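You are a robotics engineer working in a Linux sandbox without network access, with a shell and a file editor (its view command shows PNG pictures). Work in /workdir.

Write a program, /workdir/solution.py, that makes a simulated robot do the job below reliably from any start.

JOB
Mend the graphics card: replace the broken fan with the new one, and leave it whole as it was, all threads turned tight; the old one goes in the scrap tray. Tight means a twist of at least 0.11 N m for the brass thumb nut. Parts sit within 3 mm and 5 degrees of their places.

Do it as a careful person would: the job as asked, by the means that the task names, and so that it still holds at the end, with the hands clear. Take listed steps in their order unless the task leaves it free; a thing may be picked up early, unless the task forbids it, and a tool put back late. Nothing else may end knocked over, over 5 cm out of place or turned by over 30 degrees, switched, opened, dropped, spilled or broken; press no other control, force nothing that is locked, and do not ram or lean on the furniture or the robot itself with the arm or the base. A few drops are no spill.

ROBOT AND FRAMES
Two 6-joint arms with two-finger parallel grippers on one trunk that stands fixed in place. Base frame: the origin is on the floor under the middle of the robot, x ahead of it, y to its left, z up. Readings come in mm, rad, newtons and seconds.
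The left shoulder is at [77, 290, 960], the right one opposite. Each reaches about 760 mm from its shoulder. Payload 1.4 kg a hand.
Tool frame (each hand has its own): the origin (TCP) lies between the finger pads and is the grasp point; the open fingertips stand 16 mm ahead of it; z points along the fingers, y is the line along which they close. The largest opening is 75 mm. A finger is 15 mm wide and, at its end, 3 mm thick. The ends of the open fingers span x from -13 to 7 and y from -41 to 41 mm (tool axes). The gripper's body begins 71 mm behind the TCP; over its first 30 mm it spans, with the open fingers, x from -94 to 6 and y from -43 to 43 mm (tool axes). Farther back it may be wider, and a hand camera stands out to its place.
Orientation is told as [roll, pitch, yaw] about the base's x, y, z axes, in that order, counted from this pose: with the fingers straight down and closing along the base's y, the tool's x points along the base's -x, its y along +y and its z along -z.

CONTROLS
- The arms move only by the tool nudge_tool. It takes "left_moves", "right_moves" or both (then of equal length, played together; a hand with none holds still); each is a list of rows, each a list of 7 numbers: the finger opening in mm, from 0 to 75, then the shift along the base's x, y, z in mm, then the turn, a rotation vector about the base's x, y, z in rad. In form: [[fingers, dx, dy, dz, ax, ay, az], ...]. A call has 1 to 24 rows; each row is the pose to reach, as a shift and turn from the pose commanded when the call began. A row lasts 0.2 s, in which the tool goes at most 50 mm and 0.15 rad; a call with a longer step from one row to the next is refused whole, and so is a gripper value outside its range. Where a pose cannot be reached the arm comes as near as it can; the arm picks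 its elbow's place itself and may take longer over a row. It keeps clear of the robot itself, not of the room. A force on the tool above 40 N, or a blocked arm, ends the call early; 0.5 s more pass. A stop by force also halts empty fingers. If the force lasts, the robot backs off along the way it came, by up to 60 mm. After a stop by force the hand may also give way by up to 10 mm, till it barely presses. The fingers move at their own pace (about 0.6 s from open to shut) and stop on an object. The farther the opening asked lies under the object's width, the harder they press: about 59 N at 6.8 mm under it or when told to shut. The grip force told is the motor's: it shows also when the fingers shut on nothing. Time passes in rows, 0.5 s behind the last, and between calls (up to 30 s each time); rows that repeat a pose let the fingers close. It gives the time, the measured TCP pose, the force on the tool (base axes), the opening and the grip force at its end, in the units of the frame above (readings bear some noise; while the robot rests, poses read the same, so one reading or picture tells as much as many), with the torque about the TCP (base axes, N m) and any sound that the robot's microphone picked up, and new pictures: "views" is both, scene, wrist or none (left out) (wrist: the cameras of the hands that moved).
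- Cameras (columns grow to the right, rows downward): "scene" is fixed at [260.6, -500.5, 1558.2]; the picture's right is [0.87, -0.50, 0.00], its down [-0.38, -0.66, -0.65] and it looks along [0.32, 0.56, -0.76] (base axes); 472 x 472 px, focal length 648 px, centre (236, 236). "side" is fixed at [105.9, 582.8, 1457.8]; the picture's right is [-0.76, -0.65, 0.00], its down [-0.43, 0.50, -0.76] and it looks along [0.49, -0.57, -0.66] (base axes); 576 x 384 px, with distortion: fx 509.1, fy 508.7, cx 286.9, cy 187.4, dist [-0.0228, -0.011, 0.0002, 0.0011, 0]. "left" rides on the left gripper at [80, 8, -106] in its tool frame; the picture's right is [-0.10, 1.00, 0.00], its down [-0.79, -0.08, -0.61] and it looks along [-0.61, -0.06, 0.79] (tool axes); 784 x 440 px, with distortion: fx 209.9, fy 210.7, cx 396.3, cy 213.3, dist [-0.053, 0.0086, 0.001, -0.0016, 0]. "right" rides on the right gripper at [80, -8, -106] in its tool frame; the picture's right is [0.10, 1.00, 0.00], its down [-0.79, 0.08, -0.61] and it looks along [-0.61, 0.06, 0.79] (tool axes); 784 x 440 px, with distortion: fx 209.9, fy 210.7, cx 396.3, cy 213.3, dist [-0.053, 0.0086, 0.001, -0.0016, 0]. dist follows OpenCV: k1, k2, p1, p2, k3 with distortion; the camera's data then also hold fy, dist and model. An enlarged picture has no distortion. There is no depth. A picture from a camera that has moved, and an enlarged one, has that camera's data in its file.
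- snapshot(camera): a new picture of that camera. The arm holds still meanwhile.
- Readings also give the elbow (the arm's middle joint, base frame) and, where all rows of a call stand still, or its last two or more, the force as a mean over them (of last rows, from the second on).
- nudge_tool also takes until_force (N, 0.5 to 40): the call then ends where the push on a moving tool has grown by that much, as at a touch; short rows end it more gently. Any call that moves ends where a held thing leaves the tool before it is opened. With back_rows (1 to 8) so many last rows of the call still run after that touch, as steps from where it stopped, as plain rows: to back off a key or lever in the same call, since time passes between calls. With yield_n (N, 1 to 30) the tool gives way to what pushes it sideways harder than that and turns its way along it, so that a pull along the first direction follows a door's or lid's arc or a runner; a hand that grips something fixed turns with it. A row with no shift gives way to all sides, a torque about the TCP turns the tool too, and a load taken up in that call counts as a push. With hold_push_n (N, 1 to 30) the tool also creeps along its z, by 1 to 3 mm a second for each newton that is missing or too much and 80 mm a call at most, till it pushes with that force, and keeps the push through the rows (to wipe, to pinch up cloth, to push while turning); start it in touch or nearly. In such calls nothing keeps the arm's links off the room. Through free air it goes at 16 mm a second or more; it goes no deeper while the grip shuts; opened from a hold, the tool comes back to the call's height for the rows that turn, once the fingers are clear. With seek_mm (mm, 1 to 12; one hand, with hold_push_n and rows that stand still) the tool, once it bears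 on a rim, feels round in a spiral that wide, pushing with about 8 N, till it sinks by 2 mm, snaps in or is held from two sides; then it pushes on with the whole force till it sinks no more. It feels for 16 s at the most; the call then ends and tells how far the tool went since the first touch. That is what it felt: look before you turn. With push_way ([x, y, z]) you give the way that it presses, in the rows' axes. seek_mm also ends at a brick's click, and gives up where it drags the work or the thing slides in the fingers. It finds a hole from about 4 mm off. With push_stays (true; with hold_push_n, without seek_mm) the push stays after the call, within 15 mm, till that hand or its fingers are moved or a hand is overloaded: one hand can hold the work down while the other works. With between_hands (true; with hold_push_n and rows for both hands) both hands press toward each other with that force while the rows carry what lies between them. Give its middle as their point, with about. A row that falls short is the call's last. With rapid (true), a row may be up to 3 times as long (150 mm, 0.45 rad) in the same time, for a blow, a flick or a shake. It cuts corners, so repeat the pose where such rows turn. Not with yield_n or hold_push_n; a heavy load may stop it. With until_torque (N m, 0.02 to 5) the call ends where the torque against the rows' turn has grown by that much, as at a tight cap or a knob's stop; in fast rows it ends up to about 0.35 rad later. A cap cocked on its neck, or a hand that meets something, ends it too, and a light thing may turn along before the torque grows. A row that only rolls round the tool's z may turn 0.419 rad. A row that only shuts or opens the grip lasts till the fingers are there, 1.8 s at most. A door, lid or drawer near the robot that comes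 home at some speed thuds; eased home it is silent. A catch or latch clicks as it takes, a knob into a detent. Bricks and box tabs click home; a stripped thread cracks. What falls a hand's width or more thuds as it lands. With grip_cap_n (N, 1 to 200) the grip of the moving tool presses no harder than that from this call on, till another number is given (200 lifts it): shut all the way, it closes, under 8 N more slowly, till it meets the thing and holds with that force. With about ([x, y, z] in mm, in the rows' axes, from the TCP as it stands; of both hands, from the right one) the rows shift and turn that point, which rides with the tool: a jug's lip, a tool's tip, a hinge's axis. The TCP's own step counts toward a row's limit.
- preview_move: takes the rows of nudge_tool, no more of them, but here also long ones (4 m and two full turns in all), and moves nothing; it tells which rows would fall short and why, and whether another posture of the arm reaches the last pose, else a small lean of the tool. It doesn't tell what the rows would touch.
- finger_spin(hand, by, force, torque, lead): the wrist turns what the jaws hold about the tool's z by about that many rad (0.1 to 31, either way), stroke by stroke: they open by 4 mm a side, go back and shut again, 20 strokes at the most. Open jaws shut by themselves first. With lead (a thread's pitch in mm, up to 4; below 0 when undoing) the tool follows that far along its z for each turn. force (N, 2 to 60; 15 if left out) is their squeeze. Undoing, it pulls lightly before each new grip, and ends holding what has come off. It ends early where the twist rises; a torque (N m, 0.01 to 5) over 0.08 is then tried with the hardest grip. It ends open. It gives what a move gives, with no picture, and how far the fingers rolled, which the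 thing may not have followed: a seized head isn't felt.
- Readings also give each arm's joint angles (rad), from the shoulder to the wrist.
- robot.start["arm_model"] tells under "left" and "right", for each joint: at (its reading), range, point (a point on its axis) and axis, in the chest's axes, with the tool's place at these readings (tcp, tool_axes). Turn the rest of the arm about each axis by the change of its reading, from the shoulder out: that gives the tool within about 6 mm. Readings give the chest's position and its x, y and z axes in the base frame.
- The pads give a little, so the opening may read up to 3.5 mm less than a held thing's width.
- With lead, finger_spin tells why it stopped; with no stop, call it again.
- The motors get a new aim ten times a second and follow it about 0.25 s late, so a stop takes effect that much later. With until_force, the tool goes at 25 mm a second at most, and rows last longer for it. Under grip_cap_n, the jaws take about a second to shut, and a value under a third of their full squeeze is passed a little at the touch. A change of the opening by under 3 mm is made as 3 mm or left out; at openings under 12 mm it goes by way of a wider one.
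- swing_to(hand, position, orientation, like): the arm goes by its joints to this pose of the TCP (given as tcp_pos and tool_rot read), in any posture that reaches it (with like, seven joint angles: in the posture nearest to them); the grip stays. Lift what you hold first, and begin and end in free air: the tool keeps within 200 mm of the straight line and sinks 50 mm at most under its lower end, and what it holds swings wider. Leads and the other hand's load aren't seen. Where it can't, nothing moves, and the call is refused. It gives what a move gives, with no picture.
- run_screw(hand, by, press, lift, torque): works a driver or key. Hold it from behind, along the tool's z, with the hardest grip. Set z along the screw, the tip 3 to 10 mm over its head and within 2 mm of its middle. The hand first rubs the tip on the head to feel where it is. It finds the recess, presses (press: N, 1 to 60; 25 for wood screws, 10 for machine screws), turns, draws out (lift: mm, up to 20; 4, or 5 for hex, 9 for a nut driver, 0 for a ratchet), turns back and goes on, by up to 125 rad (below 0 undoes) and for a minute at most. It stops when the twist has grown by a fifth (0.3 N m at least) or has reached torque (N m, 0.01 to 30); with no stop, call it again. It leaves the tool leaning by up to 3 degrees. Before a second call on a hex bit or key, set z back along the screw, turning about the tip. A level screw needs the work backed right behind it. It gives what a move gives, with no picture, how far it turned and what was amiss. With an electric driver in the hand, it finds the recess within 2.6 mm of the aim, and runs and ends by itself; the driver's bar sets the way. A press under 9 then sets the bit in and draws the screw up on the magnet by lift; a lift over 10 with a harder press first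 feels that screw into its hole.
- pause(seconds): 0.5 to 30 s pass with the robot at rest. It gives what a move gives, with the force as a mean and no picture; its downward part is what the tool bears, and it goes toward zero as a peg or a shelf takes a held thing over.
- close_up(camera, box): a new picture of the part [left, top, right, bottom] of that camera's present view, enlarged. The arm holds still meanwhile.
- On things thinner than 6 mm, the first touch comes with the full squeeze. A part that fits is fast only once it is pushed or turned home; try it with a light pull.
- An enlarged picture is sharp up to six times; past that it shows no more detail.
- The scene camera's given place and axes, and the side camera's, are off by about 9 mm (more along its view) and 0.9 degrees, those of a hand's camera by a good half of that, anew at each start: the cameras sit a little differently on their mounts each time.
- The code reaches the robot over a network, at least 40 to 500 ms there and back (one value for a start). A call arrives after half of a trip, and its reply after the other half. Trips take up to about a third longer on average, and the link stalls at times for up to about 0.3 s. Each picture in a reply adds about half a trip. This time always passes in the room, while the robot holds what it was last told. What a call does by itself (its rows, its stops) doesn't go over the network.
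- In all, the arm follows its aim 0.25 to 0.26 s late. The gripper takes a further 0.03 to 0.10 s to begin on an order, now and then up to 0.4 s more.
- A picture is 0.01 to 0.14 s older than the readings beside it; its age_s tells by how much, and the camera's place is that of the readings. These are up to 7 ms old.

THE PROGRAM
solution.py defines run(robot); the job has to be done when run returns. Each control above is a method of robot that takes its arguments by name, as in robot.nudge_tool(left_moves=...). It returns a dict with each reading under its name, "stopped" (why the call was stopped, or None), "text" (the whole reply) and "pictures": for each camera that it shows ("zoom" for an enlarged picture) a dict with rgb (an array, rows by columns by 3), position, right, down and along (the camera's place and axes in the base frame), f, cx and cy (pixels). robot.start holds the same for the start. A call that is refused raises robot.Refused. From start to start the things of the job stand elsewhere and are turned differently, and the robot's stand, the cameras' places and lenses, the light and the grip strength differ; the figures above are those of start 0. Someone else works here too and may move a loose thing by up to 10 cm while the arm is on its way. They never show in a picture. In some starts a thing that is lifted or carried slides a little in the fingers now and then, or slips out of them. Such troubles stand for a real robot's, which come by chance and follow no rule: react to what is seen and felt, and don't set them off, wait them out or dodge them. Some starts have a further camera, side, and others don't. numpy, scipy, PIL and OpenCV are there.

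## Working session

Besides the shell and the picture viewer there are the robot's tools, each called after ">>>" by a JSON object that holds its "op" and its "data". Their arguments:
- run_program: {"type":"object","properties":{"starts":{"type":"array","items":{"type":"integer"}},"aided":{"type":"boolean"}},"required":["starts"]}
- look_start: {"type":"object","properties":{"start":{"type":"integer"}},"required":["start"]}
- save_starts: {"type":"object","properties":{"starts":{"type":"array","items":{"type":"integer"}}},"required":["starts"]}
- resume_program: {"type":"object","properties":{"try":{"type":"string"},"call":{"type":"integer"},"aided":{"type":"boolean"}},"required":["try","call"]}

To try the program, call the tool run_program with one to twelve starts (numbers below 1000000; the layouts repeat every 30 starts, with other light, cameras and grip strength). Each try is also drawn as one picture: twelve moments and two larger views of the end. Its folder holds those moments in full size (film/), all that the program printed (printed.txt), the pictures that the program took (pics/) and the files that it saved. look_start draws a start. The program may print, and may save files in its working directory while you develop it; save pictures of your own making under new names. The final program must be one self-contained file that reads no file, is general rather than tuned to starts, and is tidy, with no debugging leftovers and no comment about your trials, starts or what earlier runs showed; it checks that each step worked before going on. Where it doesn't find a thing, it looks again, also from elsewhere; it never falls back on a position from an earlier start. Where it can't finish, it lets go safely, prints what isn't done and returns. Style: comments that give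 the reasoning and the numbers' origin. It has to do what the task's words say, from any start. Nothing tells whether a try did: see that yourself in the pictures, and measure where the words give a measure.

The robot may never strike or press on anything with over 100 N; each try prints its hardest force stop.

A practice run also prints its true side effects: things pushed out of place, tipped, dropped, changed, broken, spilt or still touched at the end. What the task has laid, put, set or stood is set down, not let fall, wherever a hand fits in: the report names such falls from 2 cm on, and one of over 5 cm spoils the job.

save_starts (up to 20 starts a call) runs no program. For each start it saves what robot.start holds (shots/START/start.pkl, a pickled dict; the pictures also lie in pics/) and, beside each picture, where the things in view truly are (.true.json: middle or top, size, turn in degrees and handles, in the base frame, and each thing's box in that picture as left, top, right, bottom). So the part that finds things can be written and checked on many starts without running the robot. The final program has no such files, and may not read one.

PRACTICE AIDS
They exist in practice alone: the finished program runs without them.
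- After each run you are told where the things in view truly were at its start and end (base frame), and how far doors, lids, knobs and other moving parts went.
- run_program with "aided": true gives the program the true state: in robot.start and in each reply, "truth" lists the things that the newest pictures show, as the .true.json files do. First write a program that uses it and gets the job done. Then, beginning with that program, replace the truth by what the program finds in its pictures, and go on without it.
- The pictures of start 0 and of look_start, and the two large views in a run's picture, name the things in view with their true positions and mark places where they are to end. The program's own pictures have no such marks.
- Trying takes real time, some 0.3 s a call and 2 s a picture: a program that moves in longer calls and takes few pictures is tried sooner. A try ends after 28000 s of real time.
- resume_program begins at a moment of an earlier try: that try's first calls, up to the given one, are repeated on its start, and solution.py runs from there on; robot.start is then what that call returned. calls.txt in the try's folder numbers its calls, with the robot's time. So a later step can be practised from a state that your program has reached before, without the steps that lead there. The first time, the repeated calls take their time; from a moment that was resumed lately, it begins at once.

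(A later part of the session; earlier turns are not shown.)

```bash
cd /workdir && cat src/15_things.py src/20_arm.py
```

```text
# ---------------------------------------------------------------- the things
# A thing's frame lies in the middle of its top, z up. The card's frame is that of its shroud,
# with x from the bracket towards the broken fan. The sizes were measured by fitting each
# outline to close-ups from several sides, and hold to about 0.1 mm.

TABLE = 740.0    # nominal; what it is off by goes into each arm's calibration
STUD_X, STUD_TOP = 67.0, 8.0
FAN_X, FAN_Z, PEG_TOP = 27.95, -3.2, -5.5


class Thing:
    period = 2 * np.pi     # the turn after which it looks the same
    ways = 2               # from so many sides the fingers can take it
    mark = (0, 0, 0)       # the middle of its tell-tale colour
    patch = 40             # how wide that colour spreads
    balance = 0            # the x of its centre of mass
    leeway = 0.07          # how far from level it may be found
    look_alikes = ()       # other poses that share much of its outline

    def __init__(self, name):
        self.name = name
        self.pose = None      # where it was last seen,
        self.missing = False  # and whether it has since failed to be there
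        self.seat = None      # its place in the card's frame, if it belongs to the card
        self.fitted = False   # whether it sits there
        self.in_hand = None   # its pose in the tool's frame, while it is held

    @property
    def height(self):
        return -self.low[2]

    def put(self, pose):
        self.pose, self.missing = pose, False

    def lying(self, x, y, yaw):
        return at(x, y, TABLE + self.height, yaw)

    def body(self, margin=0):
        return corners(np.subtract(self.low, margin), np.add(self.high, margin))

    def underside(self, margin=0):
        """Points at most 12 mm apart all over its bottom."""
        ticks = [np.linspace(a - margin, b + margin, int((b - a + 2 * margin) / 12) + 2)
                 for a, b in zip(self.low[:2], self.high[:2])]
        return np.array([[x, y, self.low[2]] for x in ticks[0] for y in ticks[1]])

    def distance(self, points):
        """How far points (base frame) lie outside it, seen from above."""
        local = apply(inv(self.pose), points)[..., :2]
        return np.linalg.norm(local - np.clip(local, self.low[:2], self.high[:2]), axis=-1)

    def grip(self, yaw, lean):
        """The tool's pose in this thing's frame. The hand leans back towards its camera to reach
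        farther; it then also takes the thing nearer its edge, and the tip's lower corner, 5.5 mm
        off its middle, keeps the same depth."""
        tip = at(-17 * lean, 0, 5.5 * np.sin(lean) - self.depth)
        return at(self.balance, yaw=yaw) @ tip @ frame(rot([0, -lean, 0])) @ at(z=FINGER_TIP) @ DOWN

    def covers(self, view, pose):
        """The pixels that it takes up at this pose (camera frame)."""
        return view.area(apply(pose, self.body()), convex=True)

    def recognised(self, fit, share):
        return fit.share >= share and fit.count >= min(50, 0.3 * len(fit.edges.points))


def both_ends_agree(fit):
    """An outline that lies one fan hole off still meets half of its edges, but all at one end."""
    ends = fit.edges.points[:, 0] < 0, fit.edges.points[:, 0] >= 0
    return all(fit.agreed[end].sum() > 0.35 * fit.shown[end].sum() - 3 for end in ends)


class Fan(Thing):
    low, high, period, ways = (-25, -25, -10), (25, 25, 0), np.pi / 2, 4
    width, opening = 50, 68
    clear = PEG_TOP - FAN_Z + 10   # so far above its seat it is just off its pins
    holes = joined(ring([x, y, 0], 2.3, -1, GREY, 10) for x in (-20, 20) for y in (-20, 20))
    label = ring([0, 0, -0.55], 7.18, 1, RED, 32)  # white on the blue hub
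    blades, wall = ring([0, 0, 0], 23.47, 1, BLUE, 48), ring([0, 0, 0], 23.47, -1, RED, 24)

    @property
    def depth(self):
        """How far down its sides the fingers go. They must not catch the wider heat sink."""
        return 6 if self.fitted else 8

    def face(self, eye):
        """Behind the bore's near rim the eye sees bright blades, under the far one a dark wall."""
        near = np.sum((eye - self.blades.points) * self.blades.darker, 1) > 0.3 * eye[2]
        far = np.sum((eye - self.wall.points) * self.wall.darker, 1) > 0
        return self.holes + self.label + self.blades[near] + self.wall[far]

    def edges(self, eye):
        """The face, and as much of the dark frame's outline as has a light ground behind it."""
        far, near = box_sides(eye, 25, 25, 4, -1, RED, 3.0)
        if self.in_hand is not None:
            return self.face(eye) + far
        return self.face(eye) + far + near.moved(at(z=-9.7))

    @staticmethod
    def tint(red, green, blue):
        return blue - red > 0.35


class BrokenFan(Fan):
    label = Fan.label[:0]  # its own is beige on beige
    blades, wall = ring([0, 0, 0], 23.47, 1, RED, 48), ring([0, 0, 0], 23.47, -1, GREY, 48)

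    @staticmethod
    def tint(red, green, blue):
        return (red - blue > 0.45) & (red - green < 0.55) & (green - blue < 0.7)


class Shroud(Thing):
    low, high, period, patch = (-79, -29.5, -19), (79, 29.5, 0), np.pi, 110
    width, opening, depth = 59, 75, 12
    clear = STUD_TOP + 2.4
    holes = [ring([x, 0, 0], 22.5, -1, RED, 64) for x in (-FAN_X, FAN_X)]
    look_alikes = at(-2 * FAN_X), at(2 * FAN_X)

    def edges(self, eye):
        # Where a wall faces the eye, the rim is white on white.
        return box_sides(eye, 79, 29.5, 5, 1, RED)[0] + joined(self.holes)

    def recognised(self, fit, share):
        return super().recognised(fit, share) and both_ends_agree(fit)

    def covers(self, view, pose):
        area = super().covers(view, pose)
        for hole in self.holes:
            top, under = (view.area(apply(pose @ at(z=z), hole.points)) for z in (0, -2.5))
            area *= 1 - top * under
        return area

    @staticmethod
    def tint(red, green, blue):
        return (green > 0.25) & (red - blue > 0.1)


class Nut(Thing):
    low, high, patch, period, ways = (-8, -8, -16), (8, 8, 0), 16, 0, 8
    width, opening, depth = 15.8, 34, 10
    clear, leeway = STUD_TOP, 0.003
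    middle = np.array([0, 0, -8])
    pitch, thread = 0.8, 4.7   # it leaves its thread so far above the shroud, still on the stud
    rise = 0.0                 # how far above the shroud it stands while it is on its stud

    def edges(self, eye):
        """Its outline: bright or dark, brass has less blue and more red in it than its ground.
        The knurls' mean radius is 7.9 mm and the plain collar's 7.6 mm."""
        ground = (-0.6, 0, 1)
        towards = np.arctan2(eye[1], eye[0])
        half = np.arccos(min(1, 7.8 / np.hypot(eye[0], eye[1])))
        edges = (ring([0, 0, -15.56], 7.6, -1, ground, 30, towards, half)
                 + ring([0, 0, -1.2], 7.9, -1, ground, 30, towards + np.pi, np.pi - half))
        for angle in (towards - half, towards + half):
            out = np.array([np.cos(angle), np.sin(angle), 0])
            edges += segment(7.6 * out - [0, 0, 15], 7.6 * out - [0, 0, 10], -out, ground, 1.5)
            edges += segment(7.9 * out - [0, 0, 8], 7.9 * out - [0, 0, 2], -out, ground, 1.5)
        return edges

    @staticmethod
    def tint(red, green, blue):
        return (green - blue > 0.7) & (red - green < 0.75)


class Tray(Thing):
    # It measures 120 x 110, but is easily seen a quarter turn off, so room is kept for a square.
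    low, high, period, patch = (-60, -60, -26), (60, 60, 0), np.pi, 100
    floor, mark = -22, (0, 0, -18)

    def edges(self, eye):
        far, near = box_sides(eye, 60, 55, 12, -1, (-1, 1, 0), 3.0)
        return far + near.moved(at(z=-25))

    @staticmethod
    def tint(red, green, blue):
        return red - green > 0.75


def card_board():
    """The green board and its gold contacts, told from the mat by hue, since they mirror the
    lamps and may be darker or brighter than it."""
    z, green, gold = -27.9, (0, -1, 1), (-1, 0, 1)
    return joined([segment([-95, 36.1, z], [80, 36.1, z], [0, -1, 0], green, 4),
                   segment([31, -33.1, z], [80, -33.1, z], [0, 1, 0], green, 4),
                   segment([-95, -33.1, z], [-61, -33.1, z], [0, 1, 0], green, 4),
                   segment([82.25, -31, z], [82.25, 34, z], [-1, 0, 0], green, 3),
                   segment([-43, -35.5, z], [27, -35.5, z], [0, 1, 0], RED, 3),
                   segment([-43, -40.65, z], [27, -40.65, z], [0, 1, 0], gold, 3),
                   segment([-57.6, -36.5, z], [-57.6, -40, z], [1, 0, 0], gold, 1),
                   segment([27.0, -36.5, z], [27.0, -40, z], [-1, 0, 0], gold, 1)])


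def card_metal():
    """The ends of the heat sink's 18 fins and the three sockets behind the bracket."""
    fins = [Edges([[s * 76.2, y, -13] for y in np.linspace(-25.85, 25.85, 18)], [0, 1, 0], [s, 0, 0], RED)
            for s in (1, -1)]
    sockets = [segment([-88.2, y - 6, -21.2], [-88.2, y + 6, -21.2], [1, 0, 0], RED)
               + joined(segment([-97, y + 8 * s, -21.2], [-89, y + 8 * s, -21.2], [0, s, 0], RED) for s in (1, -1))
               for y in (-20.2, 1.9, 23.95)]
    return joined(fins + sockets)


class Card(Thing):
    low, high = (-102, -42, -32), (84, 38, 16)
    opening, balance = 75, -5
    mark, tint = (-FAN_X, 0, FAN_Z), staticmethod(Fan.tint)
    board, metal = card_board(), card_metal()
    look_alikes = (*Shroud.look_alikes, *(at(2 * k * FAN_X, yaw=np.pi) for k in (-1, 0, 1)))

    def __init__(self):
        super().__init__("card")
        self.shroud, self.old_fan, self.new_fan = Shroud("shroud"), BrokenFan("broken fan"), Fan("new fan")
        self.nuts = [Nut("thumb nut at the card's end"), Nut("thumb nut by the bracket")]
        self.parts = [self.shroud, self.old_fan, self.new_fan, *self.nuts]
        seats = [at(), at(FAN_X, 0, FAN_Z), at(FAN_X, 0, FAN_Z), at(STUD_X, 0, 16), at(-STUD_X, 0, 16)]
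        for part, seat in zip(self.parts, seats):
            part.seat, part.fitted = seat, part is not self.new_fan

    @property
    def width(self):
        """It is taken by its shroud, or else by its heat sink."""
        return Shroud.width if self.shroud.fitted else 52.5

    @property
    def depth(self):
        return 14 if self.shroud.fitted else 22

    def recognised(self, fit, share):
        return super().recognised(fit, share) and (not self.shroud.fitted or both_ends_agree(fit))

    def put(self, pose):
        super().put(pose)
        for part in self.parts:
            if part.fitted:
                part.put(pose @ part.seat)

    def round_shroud(self, eye):
        """What shows of the card itself while its shroud is on."""
        seen = ~blocked(eye, self.board.points, Shroud.low, Shroud.high)
        return self.board[seen] + Fan.label.moved(at(*self.mark))

    def edges(self, eye):
        if self.shroud.fitted:
            return self.shroud.edges(eye).moved(self.shroud.seat) + self.round_shroud(eye)
        base = self.board + self.metal
        hidden = (blocked(eye, base.points, (-75, -26, -28), (75, 26, -13.2))
                  | blocked(eye, base.points, (-53, -25, -13), (53, 25, FAN_Z)))
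        fans = [(self.new_fan, at(*self.mark))] + [(fan, fan.seat) for fan in (self.old_fan, self.new_fan) if fan.fitted]
        return base[~hidden] + joined(fan.face(eye - seat[:3, 3]).moved(seat) for fan, seat in fans)


# ---------------------------------------------------------------- the arms

class Trouble(Exception):
    """A step that could not be done."""


class Link:
    """The robot and its newest readings."""

    def __init__(self, robot):
        self.robot, self.readings = robot, robot.start

    def call(self, name, **arguments):
        try:
            reply = getattr(self.robot, name)(**arguments)
        except self.robot.Refused as why:
            raise Trouble(f"{name} was refused: {why}")
        if "left_tcp_pos" in reply:
            self.readings = reply
        return reply


class Camera:
    """A camera that is fixed in the room."""

    def __init__(self, link, name):
        self.link, self.name = link, name
        self.wide = View(link.robot.start["pictures"][name])

    @property
    def pose(self):
        return self.wide.pose

    def view(self, reply):
        view = View(next(iter(reply["pictures"].values())))
        view.pose = self.pose
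        return view

    def snapshot(self):
        return self.view(self.link.call("snapshot", camera=self.name))

    def close_up(self, points):
        """An enlarged picture that holds these points (base frame)."""
        size = np.array([self.wide.width, self.wide.height])
        spots = self.wide.project(apply(inv(self.pose), points))
        low, high = np.clip(spots.min(0), 0, size - 40), np.clip(spots.max(0), 40, size)
        box = [int(v) for v in (*low, *np.maximum(high, low + 20))]
        return self.view(self.link.call("close_up", camera=self.name, box=box))


class HandCamera(Camera):
    """A camera that rides on a hand. The hand is masked out of its views."""

    def __init__(self, arm):
        super().__init__(arm.link, arm.side)
        self.arm = arm
        self.seat = self.seat_as_told = inv(arm.read_pose()) @ self.wide.pose

    @property
    def pose(self):
        return self.arm.pose @ self.seat

    def view(self, reply):
        view = super().view(reply)
        outlines = [apply(inv(self.seat), outline) for outline in finger_outlines(self.arm.gap)]
        return view.without(np.max([view.area(outline) for outline in outlines], 0))

    def calibrate(self):
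        """Find the camera's true seat on the hand from the open fingers in its picture."""
        told, edges = inv(self.seat_as_told), finger_edges(self.arm.gap)
        view = super().view(self.link.call("close_up", camera=self.name, box=[306, 170, 486, 270]))
        fit = max((Fit(view, lambda eye: edges, told @ at(0.8 * across, y, 0.6 * across),
                       (8, 8, 8, 0.008, 0.008, 0.008), (30, 20, 12, 8, 5, 3, 2), told)
                   for across in (-9, -4.5, 0, 4.5, 9) for y in (-7, 0, 7)), key=lambda fit: fit.count)
        self.seat = inv(fit.pose)
        return fit.share > 0.7


class Chain:
    """The kinematics that robot.start tells for one arm."""
    JOINTS = [0, 1, 3, 4, 5, 6]  # the third of the seven listed joints does not move

    def __init__(self, model, chest):
        self.zero = np.array(model["at"])[self.JOINTS]
        self.limits = np.array(model["range"])[self.JOINTS]
        self.points = np.array(model["point"])[self.JOINTS] + chest
        axes = np.array(model["axis"])[self.JOINTS]
        self.axes = axes / np.linalg.norm(axes, axis=1)[:, None]
        u, _, v = np.linalg.svd(np.array(model["tool_axes"]).T)
        self.tool = frame(u @ v, np.array(model["tcp"]) + chest)
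        self.foot = self.points[0, :2]
        self.wrist = apply(inv(self.tool), self.points[3])
        self.length = np.linalg.norm(np.diff(self.points[1:4], axis=0), axis=1).sum()

    def forward(self, q, slopes=False):
        pose, axes, points = np.eye(4), [], []
        for axis, point, angle in zip(self.axes, self.points, q - self.zero):
            axes.append(pose[:3, :3] @ axis)
            points.append(apply(pose, point))
            turn = rot(axis * angle)
            pose = pose @ frame(turn, point - turn @ point)
        pose = pose @ self.tool
        if not slopes:
            return pose
        return pose, np.r_[np.cross(axes, pose[:3, 3] - points).T, np.transpose(axes)]

    def inverse(self, goal, q):
        """Joint angles for a pose, and by how much they miss it (1 rad counts as 300 mm)."""
        weights = np.array([1, 1, 1, 300, 300, 300.0])
        for _ in range(40):
            pose, slopes = self.forward(q, True)
            miss = gap_between(goal, pose) * weights
            if np.linalg.norm(miss) < 0.01:
                break
            slopes *= weights[:, None]
            step = np.linalg.solve(slopes.T @ slopes + 50 * np.eye(6), slopes.T @ miss)
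            moved = np.clip(q + step * min(1, 0.4 / abs(step).max()), *self.limits.T)
            if abs(moved - q).max() < 1e-6:
                break
            q = moved
        return q, np.linalg.norm(miss)

    def bearing(self, place):
        return np.arctan2(place[1] - self.foot[1], place[0] - self.foot[0])

    def roll(self, pose):
        """How far a tool that points about downward is turned from the arm's bearing."""
        return wrap(np.arctan2(-pose[0, 1], pose[1, 1]) - self.bearing(pose[:3, 3]))

    def stretch(self, pose):
        """The distance from shoulder to wrist at this pose, as a share of the longest."""
        wrist = apply(pose, self.wrist)
        out = np.linalg.norm(wrist[:2] - self.foot) - np.linalg.norm(self.points[1, :2] - self.foot)
        return np.hypot(out, wrist[2] - self.points[1, 2]) / self.length


class Arm:
    """One arm, driven by where its fingers truly are rather than by where they are read."""

    # How far each joint trails its command before friction lets it go, and the play between its
    # motor and its link (half widths, measured with small steps in free air).
    DEAD_BAND = np.array([0.34, 1.2, 0.68, 0.6, 0.7, 0.72]) * DEG
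    BIAS = np.array([0.05, -0.1, -0.15, 0, 0.02, 0.02]) * DEG
    PLAY = np.array([0.15, 0, 0, 0.07, 0.09, 0.06]) * DEG  # gravity keeps the arm's own links to one side

    # Spread of the unknown errors: six joint offsets, the shoulder's height, the hand's seat on
    # the wrist (six), and last the x, y and heading of the thing that is being looked at.
    SPREAD = np.r_[[1.5 * DEG] * 6, 6, [0.8] * 3, [0.3 * DEG] * 3, 100, 100, 1]

    def __init__(self, link, side):
        self.link, self.side = link, side
        start = link.robot.start
        self.chain = Chain(start["arm_model"][side], start["chest position"])
        self.errors, self.doubt = np.zeros(16), np.diag(self.SPREAD ** 2)
        self.landmark, self.taught = None, False
        self.lead = np.zeros(6)   # command minus reading, per joint
        self.play = np.zeros(6)   # reading minus link, per joint
        self.q = self.read_joints()
        self.opening = min(75.0, self.gap)
        self.camera = HandCamera(self)
        self.held = None

    # ---- where it is

    def reading(self, name):
        return self.link.readings[f"{self.side}_{name}"]

    def read_pose(self):
        roll, pitch, yaw = self.reading("tool_rot")
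        turn = rot([0, 0, yaw]) @ rot([0, pitch, 0]) @ rot([roll, 0, 0])
        return frame(turn, self.reading("tcp_pos")) @ DOWN

    def read_joints(self):
        # The pose is told more finely than the joint angles are.
        told = np.array(self.reading("joint angles"))[Chain.JOINTS]
        return self.chain.inverse(self.read_pose(), told)[0]

    def pose_with(self, errors):
        bent = self.chain.forward(self.q - self.play + errors[:6])
        return at(z=errors[6]) @ bent @ twist(errors[7:13])

    @property
    def pose(self):
        return self.pose_with(self.errors)

    @property
    def gap(self):
        return self.reading("finger_gap")

    def joints_for(self, pose, near):
        """The readings (without play) at which the tool truly has this pose, and the miss."""
        bent = at(z=-self.errors[6]) @ pose @ inv(twist(self.errors[7:13]))
        q, miss = self.chain.inverse(bent, near + self.errors[:6])
        return q - self.errors[:6], miss

    def learn(self, thing, fit):
        """Kalman update of the arm's errors from the sight of a thing that lies flat.

        Its height and level are known. Its place is taken, in this order, to be just what it was
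        at the last update, about where it was last seen, or anywhere."""
        def misfit(step):
            errors = self.errors + step
            lies = thing.lying(*errors[13:])
            return untwist(inv(lies) @ self.pose_with(errors) @ self.camera.seat @ fit.pose)

        noise = np.diag(np.r_[[0.7] * 3, [0.25 * DEG] * 3] ** 2 + (3 * fit.doubt) ** 2)
        places = [(None, None)] * (self.landmark is thing)
        places += [(thing.pose, (8, 8, 3 * DEG))] * (thing.pose is not None)
        for pose, spread in places + [(self.camera.pose @ fit.pose, self.SPREAD[13:])]:
            if pose is not None:
                self.errors[13:] = pose[0, 3], pose[1, 3], yaw_of(pose)
                self.doubt[13:], self.doubt[:, 13:] = 0, 0
                self.doubt[13:, 13:] = np.diag(np.square(spread))
            miss, slopes = jacobian(misfit, self.SPREAD * 1e-4)
            weight = np.linalg.inv(slopes @ self.doubt @ slopes.T + noise)
            if miss @ weight @ miss < 22:  # chi-square of six values, passed once in a thousand
                gain = self.doubt @ slopes.T @ weight
                self.errors -= gain @ miss
                self.doubt -= gain @ slopes @ self.doubt
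                self.doubt[:6, :6] += np.eye(6) * (0.02 * DEG) ** 2  # sag changes with posture
                self.landmark, self.taught = thing, True
                return
        self.landmark = None

    # ---- moving

    def lead_for(self, q, way):
        """How much further the joints are commanded to make them go this way (-1 to 1 each).
        The shoulder takes 0.4 degrees more to lift for each 100 mm that the wrist is farther out."""
        reach = np.linalg.norm(apply(self.chain.forward(q), self.chain.wrist)[:2] - self.chain.foot)
        load = np.array([0, 0.002 * DEG * (reach - 355), 0, 0, 0, 0])
        return way * (self.DEAD_BAND + load) + self.BIAS - load

    def send(self, rows, rapid=False):
        """Play rows of (opening, joint aims, how much further each joint is commanded)."""
        limits = np.array([47, 0.145]) * (3 if rapid else 1)  # just under a row's
        last, steps = self.q + self.lead, []
        for opening, aim, lead in rows:
            step = gap_between(self.chain.forward(aim + lead), self.chain.forward(last))
            # Near full stretch a fast elbow outruns the shoulder, and the hand dips.
            count = int(max(*np.linalg.norm(step.reshape(2, 3), axis=1) / limits, abs(aim + lead - last)[2] / 0.1)) + 1
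            steps += [(opening, aim, command) for command in np.linspace(last, aim + lead, count + 1)[1:]]
            last = aim + lead
        for first in range(0, len(steps), 24):
            openings, aims, commands = zip(*steps[first:first + 24])
            origin, command = self.chain.forward(self.q + self.lead), commands[-1]
            moves = [[float(opening), *gap_between(self.chain.forward(q), origin).tolist()]
                     for opening, q in zip(openings, commands)]
            reply = self.link.call("nudge_tool", **{f"{self.side}_moves": moves}, rapid=rapid)
            stop = reply["stopped"] or next((key for key in reply if "out of reach" in key), None)
            if stop:  # the command is then unknown, and a swing to where the arm stands sets it anew
                aims, command = (), self.read_joints()
                with contextlib.suppress(Trouble):
                    self.link.call("swing_to", hand=self.side, position=self.reading("tcp_pos"),
                                   orientation=self.reading("tool_rot"), like=self.reading("joint angles"))
            before, self.q, self.opening = self.q, self.read_joints(), openings[-1]
            for step in np.diff([before, *aims[:-1], self.q], axis=0):
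                self.play = np.clip(self.play + step, -self.PLAY, self.PLAY)
            self.lead = command - self.q
            if stop:
                raise Trouble(f"the {self.side} arm stopped: {stop}")

    def follow(self, poses, opening=None, rapid=False):
        """Go through these true poses, each joint led by its dead band in the way that it goes.

        With an opening the fingers go there first, while the arm pushes no way."""
        q, rows, way = self.q - self.play, [], np.clip(self.lead / self.DEAD_BAND, -1, 1)
        if opening is None:
            opening = self.opening
        else:
            way, idle = 0, self.lead_for(q, 0)
            rows = [(self.opening, self.q, idle)] * 2 + [(opening, self.q, idle)]
        if opening == 0:
            self.landmark = None  # shut fingers move things
        for pose in poses:
            aim, miss = self.joints_for(pose, q)
            if miss > 5:
                raise Trouble(f"the {self.side} arm cannot reach {pose[:3, 3].round()}")
            way = np.clip(way + (aim - q) / (0.1 * DEG), -1, 1)
            rows.append((opening, aim + way * self.PLAY, self.lead_for(aim, way)))
            q = aim
        rest = rows[-1:] * (2 if len(poses) > 1 else 0)  # lets the joints stop before they are read
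        self.send(rows + rest, rapid)

    def fingers(self, opening):
        self.follow([], opening)

    def line(self, goal, step, start=None):
        """Poses on the straight way to goal; the wrist turns round by the side it can."""
        start = self.pose if start is None else start
        headings = [self.chain.bearing(pose[:3, 3]) + self.chain.roll(pose) for pose in (start, goal)]
        leans = [rot([0, 0, -h]) @ pose[:3, :3] for h, pose in zip(headings, (start, goal))]
        lean, shift = rotvec(leans[1] @ leans[0].T), goal[:3, 3] - start[:3, 3]
        turn = headings[1] - headings[0]
        count = int(max(np.linalg.norm(shift) / step, np.hypot(np.linalg.norm(lean), turn) / 0.12)) + 1
        return [frame(rot([0, 0, headings[0] + s * turn]) @ rot(s * lean) @ leans[0],
                      start[:3, 3] + s * shift) for s in np.arange(1, count + 1) / count]

    def move(self, goal, step=10.0, opening=None):
        self.follow(self.line(goal, step), opening)

    def slopes(self, point):
        """How a point of the tool shifts, and the tool turns, with each joint."""
        pose, slopes = self.chain.forward(self.q, True)
        slopes[:3] += np.cross(slopes[3:].T, pose[:3, :3] @ point).T
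        return slopes

    def slant(self, point):
        """How far a point of the tool goes in x and y for each mm that the shoulder lifts it."""
        way = self.slopes(point)[:3, 1]
        return way[:2] / way[2]

    def dip(self, depth):
        """Lower the tool by the shoulder alone. Joints that start one after the other make it
        stray by 1 to 3 mm; this way is slanted, but known exactly."""
        step = np.array([0, -depth / self.slopes((0, 0, 0))[2, 1], 0, 0, 0, 0])
        aims = np.linspace(self.q, self.q + step, int(depth / 1.2) + 2)
        self.send([(self.opening, aim, self.lead_for(aim, np.sign(aim - self.q))) for aim in aims])

    def touch_down(self):
        """Go down in short steps till the tool no longer follows."""
        for _ in range(40):
            before = self.pose
            self.move(at(z=-8) @ before, 2.5)
            if self.pose[2, 3] > before[2, 3] - 3:
                return

    def settle(self, goal, slack, point=(0, 0, 0), tries=10, slant=(0, 0)):
        """Bring a point of the tool within slack (sideways, height, tilt, heading) of its goal,
        where sideways counts from the line of this slant. Gives the number of tries that it took.

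        A joint that moves lands with a scatter of about 0.15 degrees, so each try moves as few
        joints as will do and leaves the rest stuck in the middle of their dead bands."""
        weights = np.eye(6)
        weights[:2, 2] -= slant
        weights /= np.array(slack)[[0, 0, 1, 2, 2, 3], None]
        choices = [np.array(c) for c in itertools.product((False, True), repeat=6) if any(c)]
        for done in range(tries):
            miss = weights @ gap_between(goal @ at(*point), self.pose @ at(*point))
            if abs(miss).max() < 1:
                return done
            if np.linalg.norm(self.reading("contact_force")) > 22:  # friction alone reads up to 15 N
                raise Trouble(f"the {self.side} hand bears on something")
            slopes = weights @ self.slopes(point)
            best, step = np.inf, None
            for moved in choices:
                part = np.linalg.lstsq(slopes[:, moved], miss, rcond=None)[0]
                cost = (np.sum((miss - slopes[:, moved] @ part) ** 2)
                        + np.sum((slopes[:, moved] * 0.07 * DEG) ** 2))
                if cost < best:
                    best, step = cost, np.zeros(6)
                    step[moved] = part
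            way = np.sign(step)
            step *= min(1, 2.5 * DEG / abs(step).max())
            aim = self.q + step + abs(way) * (way * self.PLAY - self.play)
            lead = self.lead_for(aim, 0.9 * way)
            self.send([(self.opening, aim, np.where(way * (self.lead - lead) > 0, self.lead, lead))])
        return tries
```

```bash
cd /workdir && cat src/30_table.py src/40_hands.py
```

```text
# ---------------------------------------------------------------- the table

class Ground:
    """The table seen from above: where the mat is, and how far the view over it is open."""
    CELL, CORNER = 2.5, np.array([100, -560])
    GRID = np.dstack([*(np.mgrid[:320, :500] * CELL + CORNER[:, None, None]), np.zeros((320, 500))])

    # Beyond the mat anything may stand, and the leaflet does. It rises 265 mm as it leans back
    # about 100, and the same steep slope is kept from the things on the mat.
    SLOPE = 2.5

    def __init__(self):
        self.mat, self.open = np.zeros((2, 320, 500), np.uint8)
        self.room = self.beyond = np.zeros((320, 500), np.float32)

    def cells(self, points):
        cells = np.round((np.asarray(points)[..., :2] - self.CORNER) / self.CELL).astype(int)
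        return tuple(np.clip(cells, 0, np.array(self.mat.shape) - 1).T)

    def colours(self, view, z):
        """Which cells of the plane at height z a view shows, and their red, green and blue as
        logarithms relative to the mat's, which takes out the lamps' and the camera's cast."""
        points = apply(inv(view.pose), self.GRID + [0, 0, z])
        shown = view.shows(points)
        colours = np.log(view.sample(view.project(points), view.image) + 8)
        middle = shown & (abs(self.GRID[..., :2] - [430, 50]) < [130, 250]).all(-1)  # mostly mat
        if middle.sum() < 1000:
            middle = shown
        samples = colours[middle] if middle.any() else np.zeros((1, 3))
        blueness = samples[:, 2] - samples[:, 0]
        samples = samples[blueness >= np.median(blueness) - 0.1]  # drops the floor and the table
        mat = np.median(samples - samples[:, 1:2], 0) + np.median(samples[:, 1])
        return shown, np.moveaxis(colours - mat, -1, 0)

    def seeds(self, view, thing):
        """The places where a view shows most of this thing's colour, best first."""
        z = thing.lying(0, 0, 0)[2, 3] + thing.mark[2]
        shown, colours = self.colours(view, z)
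        size = int(thing.patch / self.CELL) | 1
        amount = cv2.GaussianBlur((shown & thing.tint(*colours)).astype(np.float32), (0, 0), size / 3)
        peaks = (amount > 0.06) & (amount >= cv2.dilate(amount, np.ones((size, size))))
        if thing.pose is not None:  # what has been seen before is moved or rolls only so far
            peaks &= thing.distance(self.GRID) < 200
        return (self.GRID[peaks] + [0, 0, z])[np.argsort(-amount[peaks])]

    def add(self, view, things):
        """Take in the mat that a view shows: the largest patch of its colour, in light or shade,
        together with what is known to lie on it."""
        shown, (red, green, blue) = self.colours(view, TABLE)
        blueness = cv2.GaussianBlur(blue - red, (0, 0), 1.5)
        plain = shown & (blueness > -0.04) & (blueness < 0.15) & (green > -1)  # table and paper: under -0.06
        plain = cv2.morphologyEx(plain.astype(np.uint8), cv2.MORPH_OPEN, np.ones((7, 7)))
        for thing in things:
            plain |= thing.distance(self.GRID) < 20
        outlines = cv2.findContours(plain, cv2.RETR_EXTERNAL, cv2.CHAIN_APPROX_NONE)[0]
        if not outlines:
            return
        outline = max(outlines, key=cv2.contourArea)
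        cv2.fillPoly(self.mat, [cv2.convexHull(outline)], 1)
        eye = tuple(int(v) for v in self.cells(view.pose[:3, 3])[::-1])
        for point in outline[:, 0]:  # nothing tall stands between the eye and the mat that it sees
            cv2.line(self.open, eye, tuple(int(v) for v in point), 1, 2)
        self.open[self.GRID[..., 0] < 300] = 1  # where the arms themselves stand
        self.room = cv2.distanceTransform(self.mat & self.open, cv2.DIST_L2, 5) * self.CELL
        self.beyond = cv2.distanceTransform(1 - self.open, cv2.DIST_L2, 5) * self.CELL

    def headroom(self, points, things, margin):
        """How far the lowest of these points is above what stands within margin of it."""
        beyond = self.beyond[self.cells(points)]
        tops = np.where(beyond > 0, TABLE + self.SLOPE * (beyond + margin), 0)
        for thing in things:
            top = thing.pose[2, 3] + thing.high[2]
            tops = np.maximum(tops, top - self.SLOPE * np.maximum(thing.distance(points) - margin, 0))
        return (points[:, 2] - tops).min()

    def free(self, thing, pose, others, margin):
        """Whether the thing would lie on the mat here, that far from its edge and the others."""
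        points = apply(pose, thing.underside())
        return (self.room[self.cells(points)].min() > margin
                and all(other.distance(points).min() > margin for other in others))

    def places(self, near):
        """Places on the mat, 15 mm apart, the nearest first."""
        places = self.GRID[::6, ::6, :2][self.room[::6, ::6] > 30]
        return places[np.argsort(np.linalg.norm(places - near[:2], axis=1))]


# ---------------------------------------------------------------- seeing and handling

# Slack for Arm.settle: sideways, height, tilt and heading.
ROUGH, FINE = (2, 3, 2 * DEG, 3 * DEG), (0.7, 1.2, 1 * DEG, 1.5 * DEG)
LEANS = np.array([0, 12, 22, 32, 40]) * DEG  # beyond 40 degrees the camera would touch the table
HOVER = 60       # a thing is first looked at from so far above the grip
CLEARANCE = 12   # kept while travelling: four times what the tool strays from its path
ELBOW_ROOM = 25  # kept round what is put down, for the fingers that take it again
AWKWARD = 150    # more strain than any two grips within reach have, unless the hand lacks room

Move = collections.namedtuple("Move", "strain arm grip goal")


def easiest(moves):
    return min(moves, key=lambda move: move.strain, default=Move(np.inf, None, None, None))


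def along_ray(eye, pose, point, z):
    """The pose, slid along the line of sight to one of its points till that is at height z."""
    ray = apply(pose, point) - eye
    return at(*(ray * ((z - eye[2]) / ray[2] - 1))) @ pose


class Bench:
    """The two arms, what they know of the table, and how they move things about on it."""

    def __init__(self, robot):
        link = Link(robot)
        self.left, self.right = self.arms = [Arm(link, side) for side in ("left", "right")]
        self.room_cameras = [Camera(link, name) for name in ("scene", "side") if name in robot.start["pictures"]]
        self.card, self.tray, self.ground = Card(), Tray("scrap tray"), Ground()
        self.things = [self.card, self.tray, *self.card.parts]
        self.parked = []

    def lying(self, but=None):
        """What lies about by itself."""
        return [thing for thing in self.things
                if thing.pose is not None and thing.in_hand is None and not thing.fitted and thing is not but]

    # ---- seeing

    def view_of(self, camera, thing, points):
        """A close-up, without what is held in front of the thing or lies on it."""
        view = camera.close_up(points)
        covers = [(arm.held, arm.pose @ arm.held.in_hand) for arm in self.arms if arm.held not in (None, thing)]
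        if thing in (self.card, self.tray) and thing.pose is not None:
            covers += [(other, other.pose) for other in self.lying(thing) if thing.distance(other.pose[:3, 3]) == 0]
        for other, pose in covers:
            view = view.without(other.covers(view, inv(view.pose) @ pose))
        return view

    def is_good_fan(self, thing, place):
        """The card's good fan looks like the other two, and must never be taken for one."""
        card = self.card
        return (isinstance(thing, Fan) and card.pose is not None
                and np.linalg.norm(place[:2] - apply(card.pose, card.mark)[:2]) < 32)

    def over_another(self, thing, pose):
        return any(other.distance(pose[:3, 3]) < 5 for other in self.lying(thing))

    def match(self, view, thing, poses, span):
        """The thing's fit within span of any of these poses, or None."""
        spread = (span, span, span, thing.leeway, thing.leeway, 0.1)
        guesses = [inv(view.pose) @ pose for pose in poses]
        on_card = self.card.pose is not None and self.card.distance(poses[0][:3, 3]) < 10
        model = thing.face if isinstance(thing, Fan) and on_card and thing.in_hand is None else thing.edges
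        # A true fit loses up to half of its edges in shadow. A false one finds a quarter of them
        # in a narrow search and 40 % in a wide one.
        step, keep, share = (1.5, 3, 0.45) if span < 10 else (3, 6, 0.55)
        fit = search(view, model, guesses, spread, span, step, keep)
        others = thing.look_alikes if span >= 10 else ()
        fits = [fit] + [Fit(view, model, fit.pose @ other, spread, (6, 4, 3, 2, 2)) for other in others]
        return max((fit for fit in fits
                    if thing.recognised(fit, share) and not self.is_good_fan(thing, (view.pose @ fit.pose)[:3, 3])),
                   key=lambda fit: fit.share, default=None)

    def guesses(self, view, thing, pose):
        """This pose turned every way about the thing's mark, and at other heights on the same
        line of sight: the arm may be off, or the thing may have fallen on another."""
        count = max(1, round(thing.period / (10 * DEG)))
        turns = thing.period * (np.arange(count) - count // 2) / count
        mark, z = at(*thing.mark), apply(pose, thing.mark)[2]
        return [along_ray(view.pose[:3, 3], pose @ mark @ at(yaw=turn) @ inv(mark), thing.mark, z + lift)
                for turn in turns for lift in (0, 16, 32, -16)]

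    def note(self, arm, thing, fit):
        """Take in a sighting by a hand's camera."""
        if not isinstance(thing, (Nut, Tray)):  # these show their tilt too poorly to learn from
            arm.learn(thing, fit)
        pose = arm.camera.pose @ fit.pose
        # A nut and the tray show their distance less well than the table's height is known.
        if thing is self.tray or (isinstance(thing, Nut) and abs(pose[2, 3] - TABLE - thing.height) < 6):
            pose = along_ray(arm.camera.pose[:3, 3], pose, (0, 0, -thing.height / 2), TABLE + thing.height / 2)
        thing.put(pose)

    def scan(self, camera, view, thing):
        """Look for a thing wherever a wide view shows its colour."""
        span, size = 10 + thing.patch / 4, np.linalg.norm(np.subtract(thing.body(), thing.mark), axis=1).max()
        seeds = [seed for seed in self.ground.seeds(view, thing) if not self.is_good_fan(thing, seed)]
        if isinstance(thing, Nut):
            others = [nut for nut in self.card.nuts if nut is not thing and not nut.missing]
            seeds = [seed for seed in seeds if all(nut.distance(seed) > 8 for nut in others)]
        for seed in seeds[:5]:
            reach = size + span
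            close = self.view_of(camera, thing, seed + corners((-reach, -reach, 0), (reach, reach, 0)))
            pose = at(*seed, 0 if thing.pose is None else yaw_of(thing.pose)) @ inv(at(*thing.mark))
            fit = self.match(close, thing, self.guesses(close, thing, pose), span)
            if fit:
                if isinstance(camera, HandCamera) and not isinstance(thing, (Nut, Tray)):
                    camera.arm.learn(thing, fit)
                pose = camera.pose @ fit.pose
                if pose[2, 3] < TABLE + thing.height + 8 or not self.over_another(thing, pose):
                    pose = along_ray(camera.pose[:3, 3], pose, (0, 0, 0), TABLE + thing.height)
                thing.put(level(pose))
                return True
        return False

    def locate(self, arm, thing, stray=np.inf):
        """Look at a thing from near. If it is not about where it was, plans made for it are void."""
        thing = self.card if thing.fitted else thing
        before = thing.pose
        view = self.view_of(arm.camera, thing, apply(before, thing.body(10)))
        fit = self.match(view, thing, [before @ at(yaw=turn) for turn in (0, -0.06, 0.06)], 7.5)
        if not fit:
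            view = self.view_of(arm.camera, thing, apply(before, thing.body(33)))
            fit = self.match(view, thing, self.guesses(view, thing, before), 33)
        if not fit:
            thing.missing = True
            self.scan(arm.camera, arm.camera.snapshot(), thing)
            raise Trouble(f"the {thing.name} is not where it was")
        self.note(arm, thing, fit)
        if np.linalg.norm(apply(thing.pose, thing.body()) - apply(before, thing.body()), axis=1).max() > stray:
            raise Trouble(f"the {thing.name} has moved")

    def viewpoints(self, arm):
        """High and near the robot, clear of anything on the table: first one that looks out over
        the mat, then the parking place, which looks down on its near side, then two more."""
        s = 1 if arm is self.left else -1
        return [at(x, s * y, z, -s * yaw) @ frame(rot([0, -lean, 0])) @ DOWN for x, y, z, yaw, lean in
                ((350, 300, 1000, 0.55, 0.7), (270, 360, 950, 0.3, 0), (350, 130, 1000, 0.1, 0.55),
                 (360, 150, 950, 0.6, 0.1))]

    def look_round(self, arm, viewpoint, wanted):
        self.travel(arm, viewpoint, 75)
        view = arm.camera.snapshot()
        for thing in wanted:
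            if thing.missing or (thing is self.card and not arm.taught):
                self.scan(arm.camera, view, thing)
                view.pose = arm.camera.pose
        if arm.taught:  # before that, the view's direction is some degrees off
            self.ground.add(view, [thing for thing in self.lying() if not thing.missing])

    def find(self, wanted):
        """Look for those of these things that are missing, from everywhere there is to look."""
        for arm in self.arms:
            for viewpoint in self.viewpoints(arm):
                if any(thing.missing for thing in wanted):
                    self.look_round(arm, viewpoint, wanted)
        for thing in wanted:
            for camera in self.room_cameras:
                if thing.missing:
                    self.park_both()
                    self.scan(camera, camera.snapshot(), thing)
            if thing.missing:
                raise Trouble(f"the {thing.name} is nowhere to be seen")

    def look_in_hand(self, arm, view=None):
        """Measure how the held thing sits in the fingers, and tell whether it was recognised."""
        thing, pose = arm.held, arm.pose @ arm.held.in_hand
        view = view or arm.camera.close_up(apply(pose, thing.body(10)))
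        # The pads leave it free to slide along them and to swivel about the line between them.
        swivels = [arm.pose @ frame(rot([0, angle, 0]), (0, 0, 10)) @ at(z=-10) @ thing.in_hand
                   for angle in (0, -0.15, 0.15, -0.3, 0.3)]
        fit = self.match(view, thing, [pose], 4.5) or self.match(view, thing, swivels, 15)
        if fit:
            seen = arm.camera.seat @ fit.pose
            if isinstance(thing, Nut):  # its depth between the fingers is known better than it is seen
                seen = along_ray(arm.camera.seat[:3, 3], seen, thing.middle, apply(thing.in_hand, thing.middle)[2])
            thing.in_hand = seen
        return bool(fit)

    # ---- planning

    def strain(self, arm, pose, thing):
        """How awkward a tool pose is for taking or leaving a thing; infinite out of reach. The
        unit is one degree of lean, and a millimetre of lacking room counts as four."""
        stretches = [arm.chain.stretch(at(z=z) @ pose) for z in (0, HOVER)]
        roll, lean = abs(arm.chain.roll(pose)), tilt_of(pose @ DOWN)
        if max(stretches) > 0.975 or min(stretches) < 0.45 or roll + 0.6 * lean > 1.8:
            return np.inf
        fingers, body = (apply(pose, points) for points in hand_points(thing.opening))
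        tip, others = apply(pose, (0, 0, FINGER_TIP)), self.lying(thing)
        beside = [other for other in others if other.distance(tip) > 0]
        room = min(self.ground.headroom(body, others, 8), self.ground.headroom(fingers, beside, 4))
        cost = lean / DEG + 4 * roll ** 2 + 300 * max(0, max(stretches) - 0.93) + 4 * max(0, 5 - room)
        if isinstance(thing, Fan) and self.card.distance(tip) == 0:  # only the long sides have room
            cost += 1000 * (1 - abs(pose[:3, 1] @ self.card.pose[:3, 1]))
        return cost

    def deliveries(self, thing, goals, arms, leans):
        """For each arm and grip, the move that leaves the thing at the easiest of goals. These
        are pairs of the strain that is still to come from there, and a pose."""
        moves = []
        for arm, way, lean in itertools.product(arms, range(thing.ways), leans):
            grip = thing.grip(2 * np.pi * way / thing.ways, lean)
            moves.append(easiest(Move(rest + self.strain(arm, goal @ grip, thing), arm, grip, goal)
                                 for rest, goal in goals))
        return [move for move in moves if move.strain < np.inf]

    def move_from(self, thing, start, deliveries):
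        return easiest(move._replace(strain=move.strain + self.strain(move.arm, start @ move.grip, thing))
                       for move in deliveries)

    def plan(self, thing, goals, arms, leans=LEANS, relays=0):
        """The first move on the easiest way to one of goals. If no one grip will do, the thing is
        set down and taken anew on the way, so many times at the most."""
        moves = self.deliveries(thing, [(0, goal) for goal in goals], arms, leans)
        best = self.move_from(thing, thing.pose, moves)
        for _ in range(relays):
            if best.strain > AWKWARD:
                spots = itertools.islice(self.spots(thing, thing.pose[:3, 3], np.arange(12) * 30 * DEG), 0, None, 7)
                rated = ((self.move_from(thing, spot, moves).strain, spot) for spot in spots)
                stops = list(itertools.islice((pair for pair in rated if pair[0] < AWKWARD), 120))
                moves = self.deliveries(thing, stops, self.arms, LEANS)
                best = easiest([best, self.move_from(thing, thing.pose, moves)])
        return best

    def spots(self, thing, near, yaws, margin=ELBOW_ROOM):
        """Poses at which the thing can lie on the mat, the nearest first."""
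        others = self.lying(thing)
        for place in self.ground.places(near):
            for yaw in yaws:
                pose = thing.lying(*place, yaw)
                if self.ground.free(thing, pose, others, margin):
                    yield pose

    # ---- moving

    def travel(self, arm, goal, opening=None):
        """Up, over and down, and no higher than need be, so that what slips falls a short way."""
        for other in self.arms:
            if other is not arm and other not in self.parked:
                self.park(other)
        self.parked = [other for other in self.arms if other is not arm]
        points = np.concatenate(hand_points(arm.gap if opening is None else opening))
        if arm.held:
            points = np.r_[points, apply(arm.held.in_hand, arm.held.underside())]
        path, rises = [arm.pose], []
        for pose in arm.line(goal, 25)[:-1]:
            bearing, excess = arm.chain.bearing(pose[:3, 3]), max(0, arm.chain.stretch(pose) - 0.975)
            path.append(at(*(-excess * arm.chain.length * np.array([np.cos(bearing), np.sin(bearing)]))) @ pose)
        path.append(goal)
        for pose in path:
            low = apply(pose, points)
            # A loose part that has been moved unseen stands up to 20 mm high.
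            room = min(self.ground.headroom(low, self.lying(), CLEARANCE), low[:, 2].min() - TABLE - 20)
            rises.append(max(0, (1 if arm.held else 3) * CLEARANCE - room))
        over = [at(z=max(rises[max(0, k - 1):k + 2])) @ pose for k, pose in enumerate(path)]
        climb = arm.line(over[0], 15) + over[:1] * 2 if rises[0] > 3 else []  # the arm cuts corners
        arm.follow(climb + over[1:] + arm.line(goal, 15, over[-1]), opening)

    def park(self, arm):
        was_parked, self.parked = self.parked, self.arms
        try:
            self.travel(arm, self.viewpoints(arm)[1], None if arm.held else 75)
        finally:
            self.parked = was_parked
        self.parked = [*was_parked, arm]

    def park_both(self):
        for arm in self.arms:
            if arm not in self.parked:
                self.park(arm)

    def hold(self, arm, thing):
        """Check that the shut fingers are on the thing, and from now on count it as held."""
        if not self.grips(arm, thing):
            raise Trouble(f"the fingers shut to {arm.gap} mm, which is not the {thing.name}")
        arm.held, thing.in_hand, thing.fitted = thing, inv(arm.pose) @ thing.pose, False

    @staticmethod
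    def grips(arm, thing):
        return -3.5 < arm.gap - thing.width < 0.7  # the pads give up to 3.5 mm

    def pick(self, arm, thing, grip):
        self.travel(arm, at(z=HOVER) @ thing.pose @ grip, thing.opening)
        self.locate(arm, thing)
        high, low = (at(z=z) @ thing.pose @ grip for z in (HOVER - 15, thing.depth + 9))
        arm.follow(arm.line(high, 15) + arm.line(low, 10, high))
        self.locate(arm, thing, stray=12)
        arm.settle(at(z=thing.depth + 9) @ thing.pose @ grip, ROUGH)
        arm.move(thing.pose @ grip, 4)
        self.locate(arm, thing, stray=6)
        arm.settle(thing.pose @ grip, FINE)
        arm.fingers(0)
        self.hold(arm, thing)
        arm.move(at(z=24) @ arm.pose, 3)  # slowly, and far enough to clear any pins

    def let_go(self, arm):
        thing = arm.held
        thing.put(arm.pose @ thing.in_hand)
        arm.held = thing.in_hand = None
        arm.fingers(min(thing.opening, thing.width + 14))

    def set_down(self, arm, goal):
        """Lower the held thing till it stands at goal, and only then let go of it."""
        thing = arm.held
        over = at(z=30) @ goal @ inv(thing.in_hand)
        self.travel(arm, over)
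        self.look_in_hand(arm)
        # The joints are soft: the card hangs 13 mm low, and 5 mm too far presses with about 4 N.
        sag = np.clip(over[2, 3] - arm.pose[2, 3], 0, 15)
        near, pressed = (at(z=z) @ goal @ inv(thing.in_hand) for z in (8 + sag, -5))
        arm.follow(arm.line(near, 7, over) + arm.line(pressed, 2.5, near))
        if apply(arm.pose @ thing.in_hand, thing.underside())[:, 2].min() > goal[2, 3] - thing.height + 6:
            self.ground.room[self.ground.cells(apply(goal, thing.underside()))] = 0
            raise Trouble(f"something is in the way of the {thing.name}")
        self.let_go(arm)
        thing.put(level(thing.pose, goal[2, 3]))
        arm.move(at(z=HOVER - 10) @ arm.pose)

    def put_aside(self, arm):
        """Set the held thing down on the best of the free spots nearby."""
        thing, here = arm.held, arm.pose @ arm.held.in_hand
        yaws = yaw_of(here) + np.array([0, -30, 30, -60, 60, -90, 90]) * DEG
        rated = ((self.strain(arm, spot @ inv(thing.in_hand), thing)
                  + 0.2 * np.linalg.norm(spot[:2, 3] - here[:2, 3]), spot)
                 for spot in self.spots(thing, here[:3, 3], yaws))
        choice = list(itertools.islice((pair for pair in rated if pair[0] < np.inf), 150))
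        if not choice:
            raise Trouble(f"there is no room for the {thing.name}")
        self.set_down(arm, min(choice, key=lambda pair: pair[0])[1])

    def fetch(self, thing, goals, arms, leans=LEANS):
        """Take a thing so that one of these arms can bring it to one of goals; gives the arm and
        that goal."""
        for relays in (2, 1, 0):
            move = self.plan(thing, goals, arms, leans, relays)
            if move.strain == np.inf:
                break
            self.pick(move.arm, thing, move.grip)
            if any(move.goal is goal for goal in goals):
                return move.arm, move.goal
            self.set_down(move.arm, move.goal)
        raise Trouble(f"the {thing.name} is out of reach")

    def recover(self):
        """After a trouble: empty the hands, lift them clear, and find what has gone astray."""
        for arm in self.arms:
            thing = arm.held
            if thing and not self.grips(arm, thing):
                fell = arm.pose @ thing.in_hand
                self.let_go(arm)
                thing.put(thing.lying(fell[0, 3], fell[1, 3], yaw_of(fell)))
                thing.missing = True
            if arm not in self.parked:
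                opening = None if arm.held else min(75, arm.gap + 16)
                arm.move(at(z=30) @ arm.pose, 5, opening)
                for thing in self.things:
                    if thing.missing and thing.pose is not None:
                        self.scan(arm.camera, arm.camera.snapshot(), thing)
            if arm.held:
                self.put_aside(arm)
        self.find([thing for thing in self.things if thing.missing])
```

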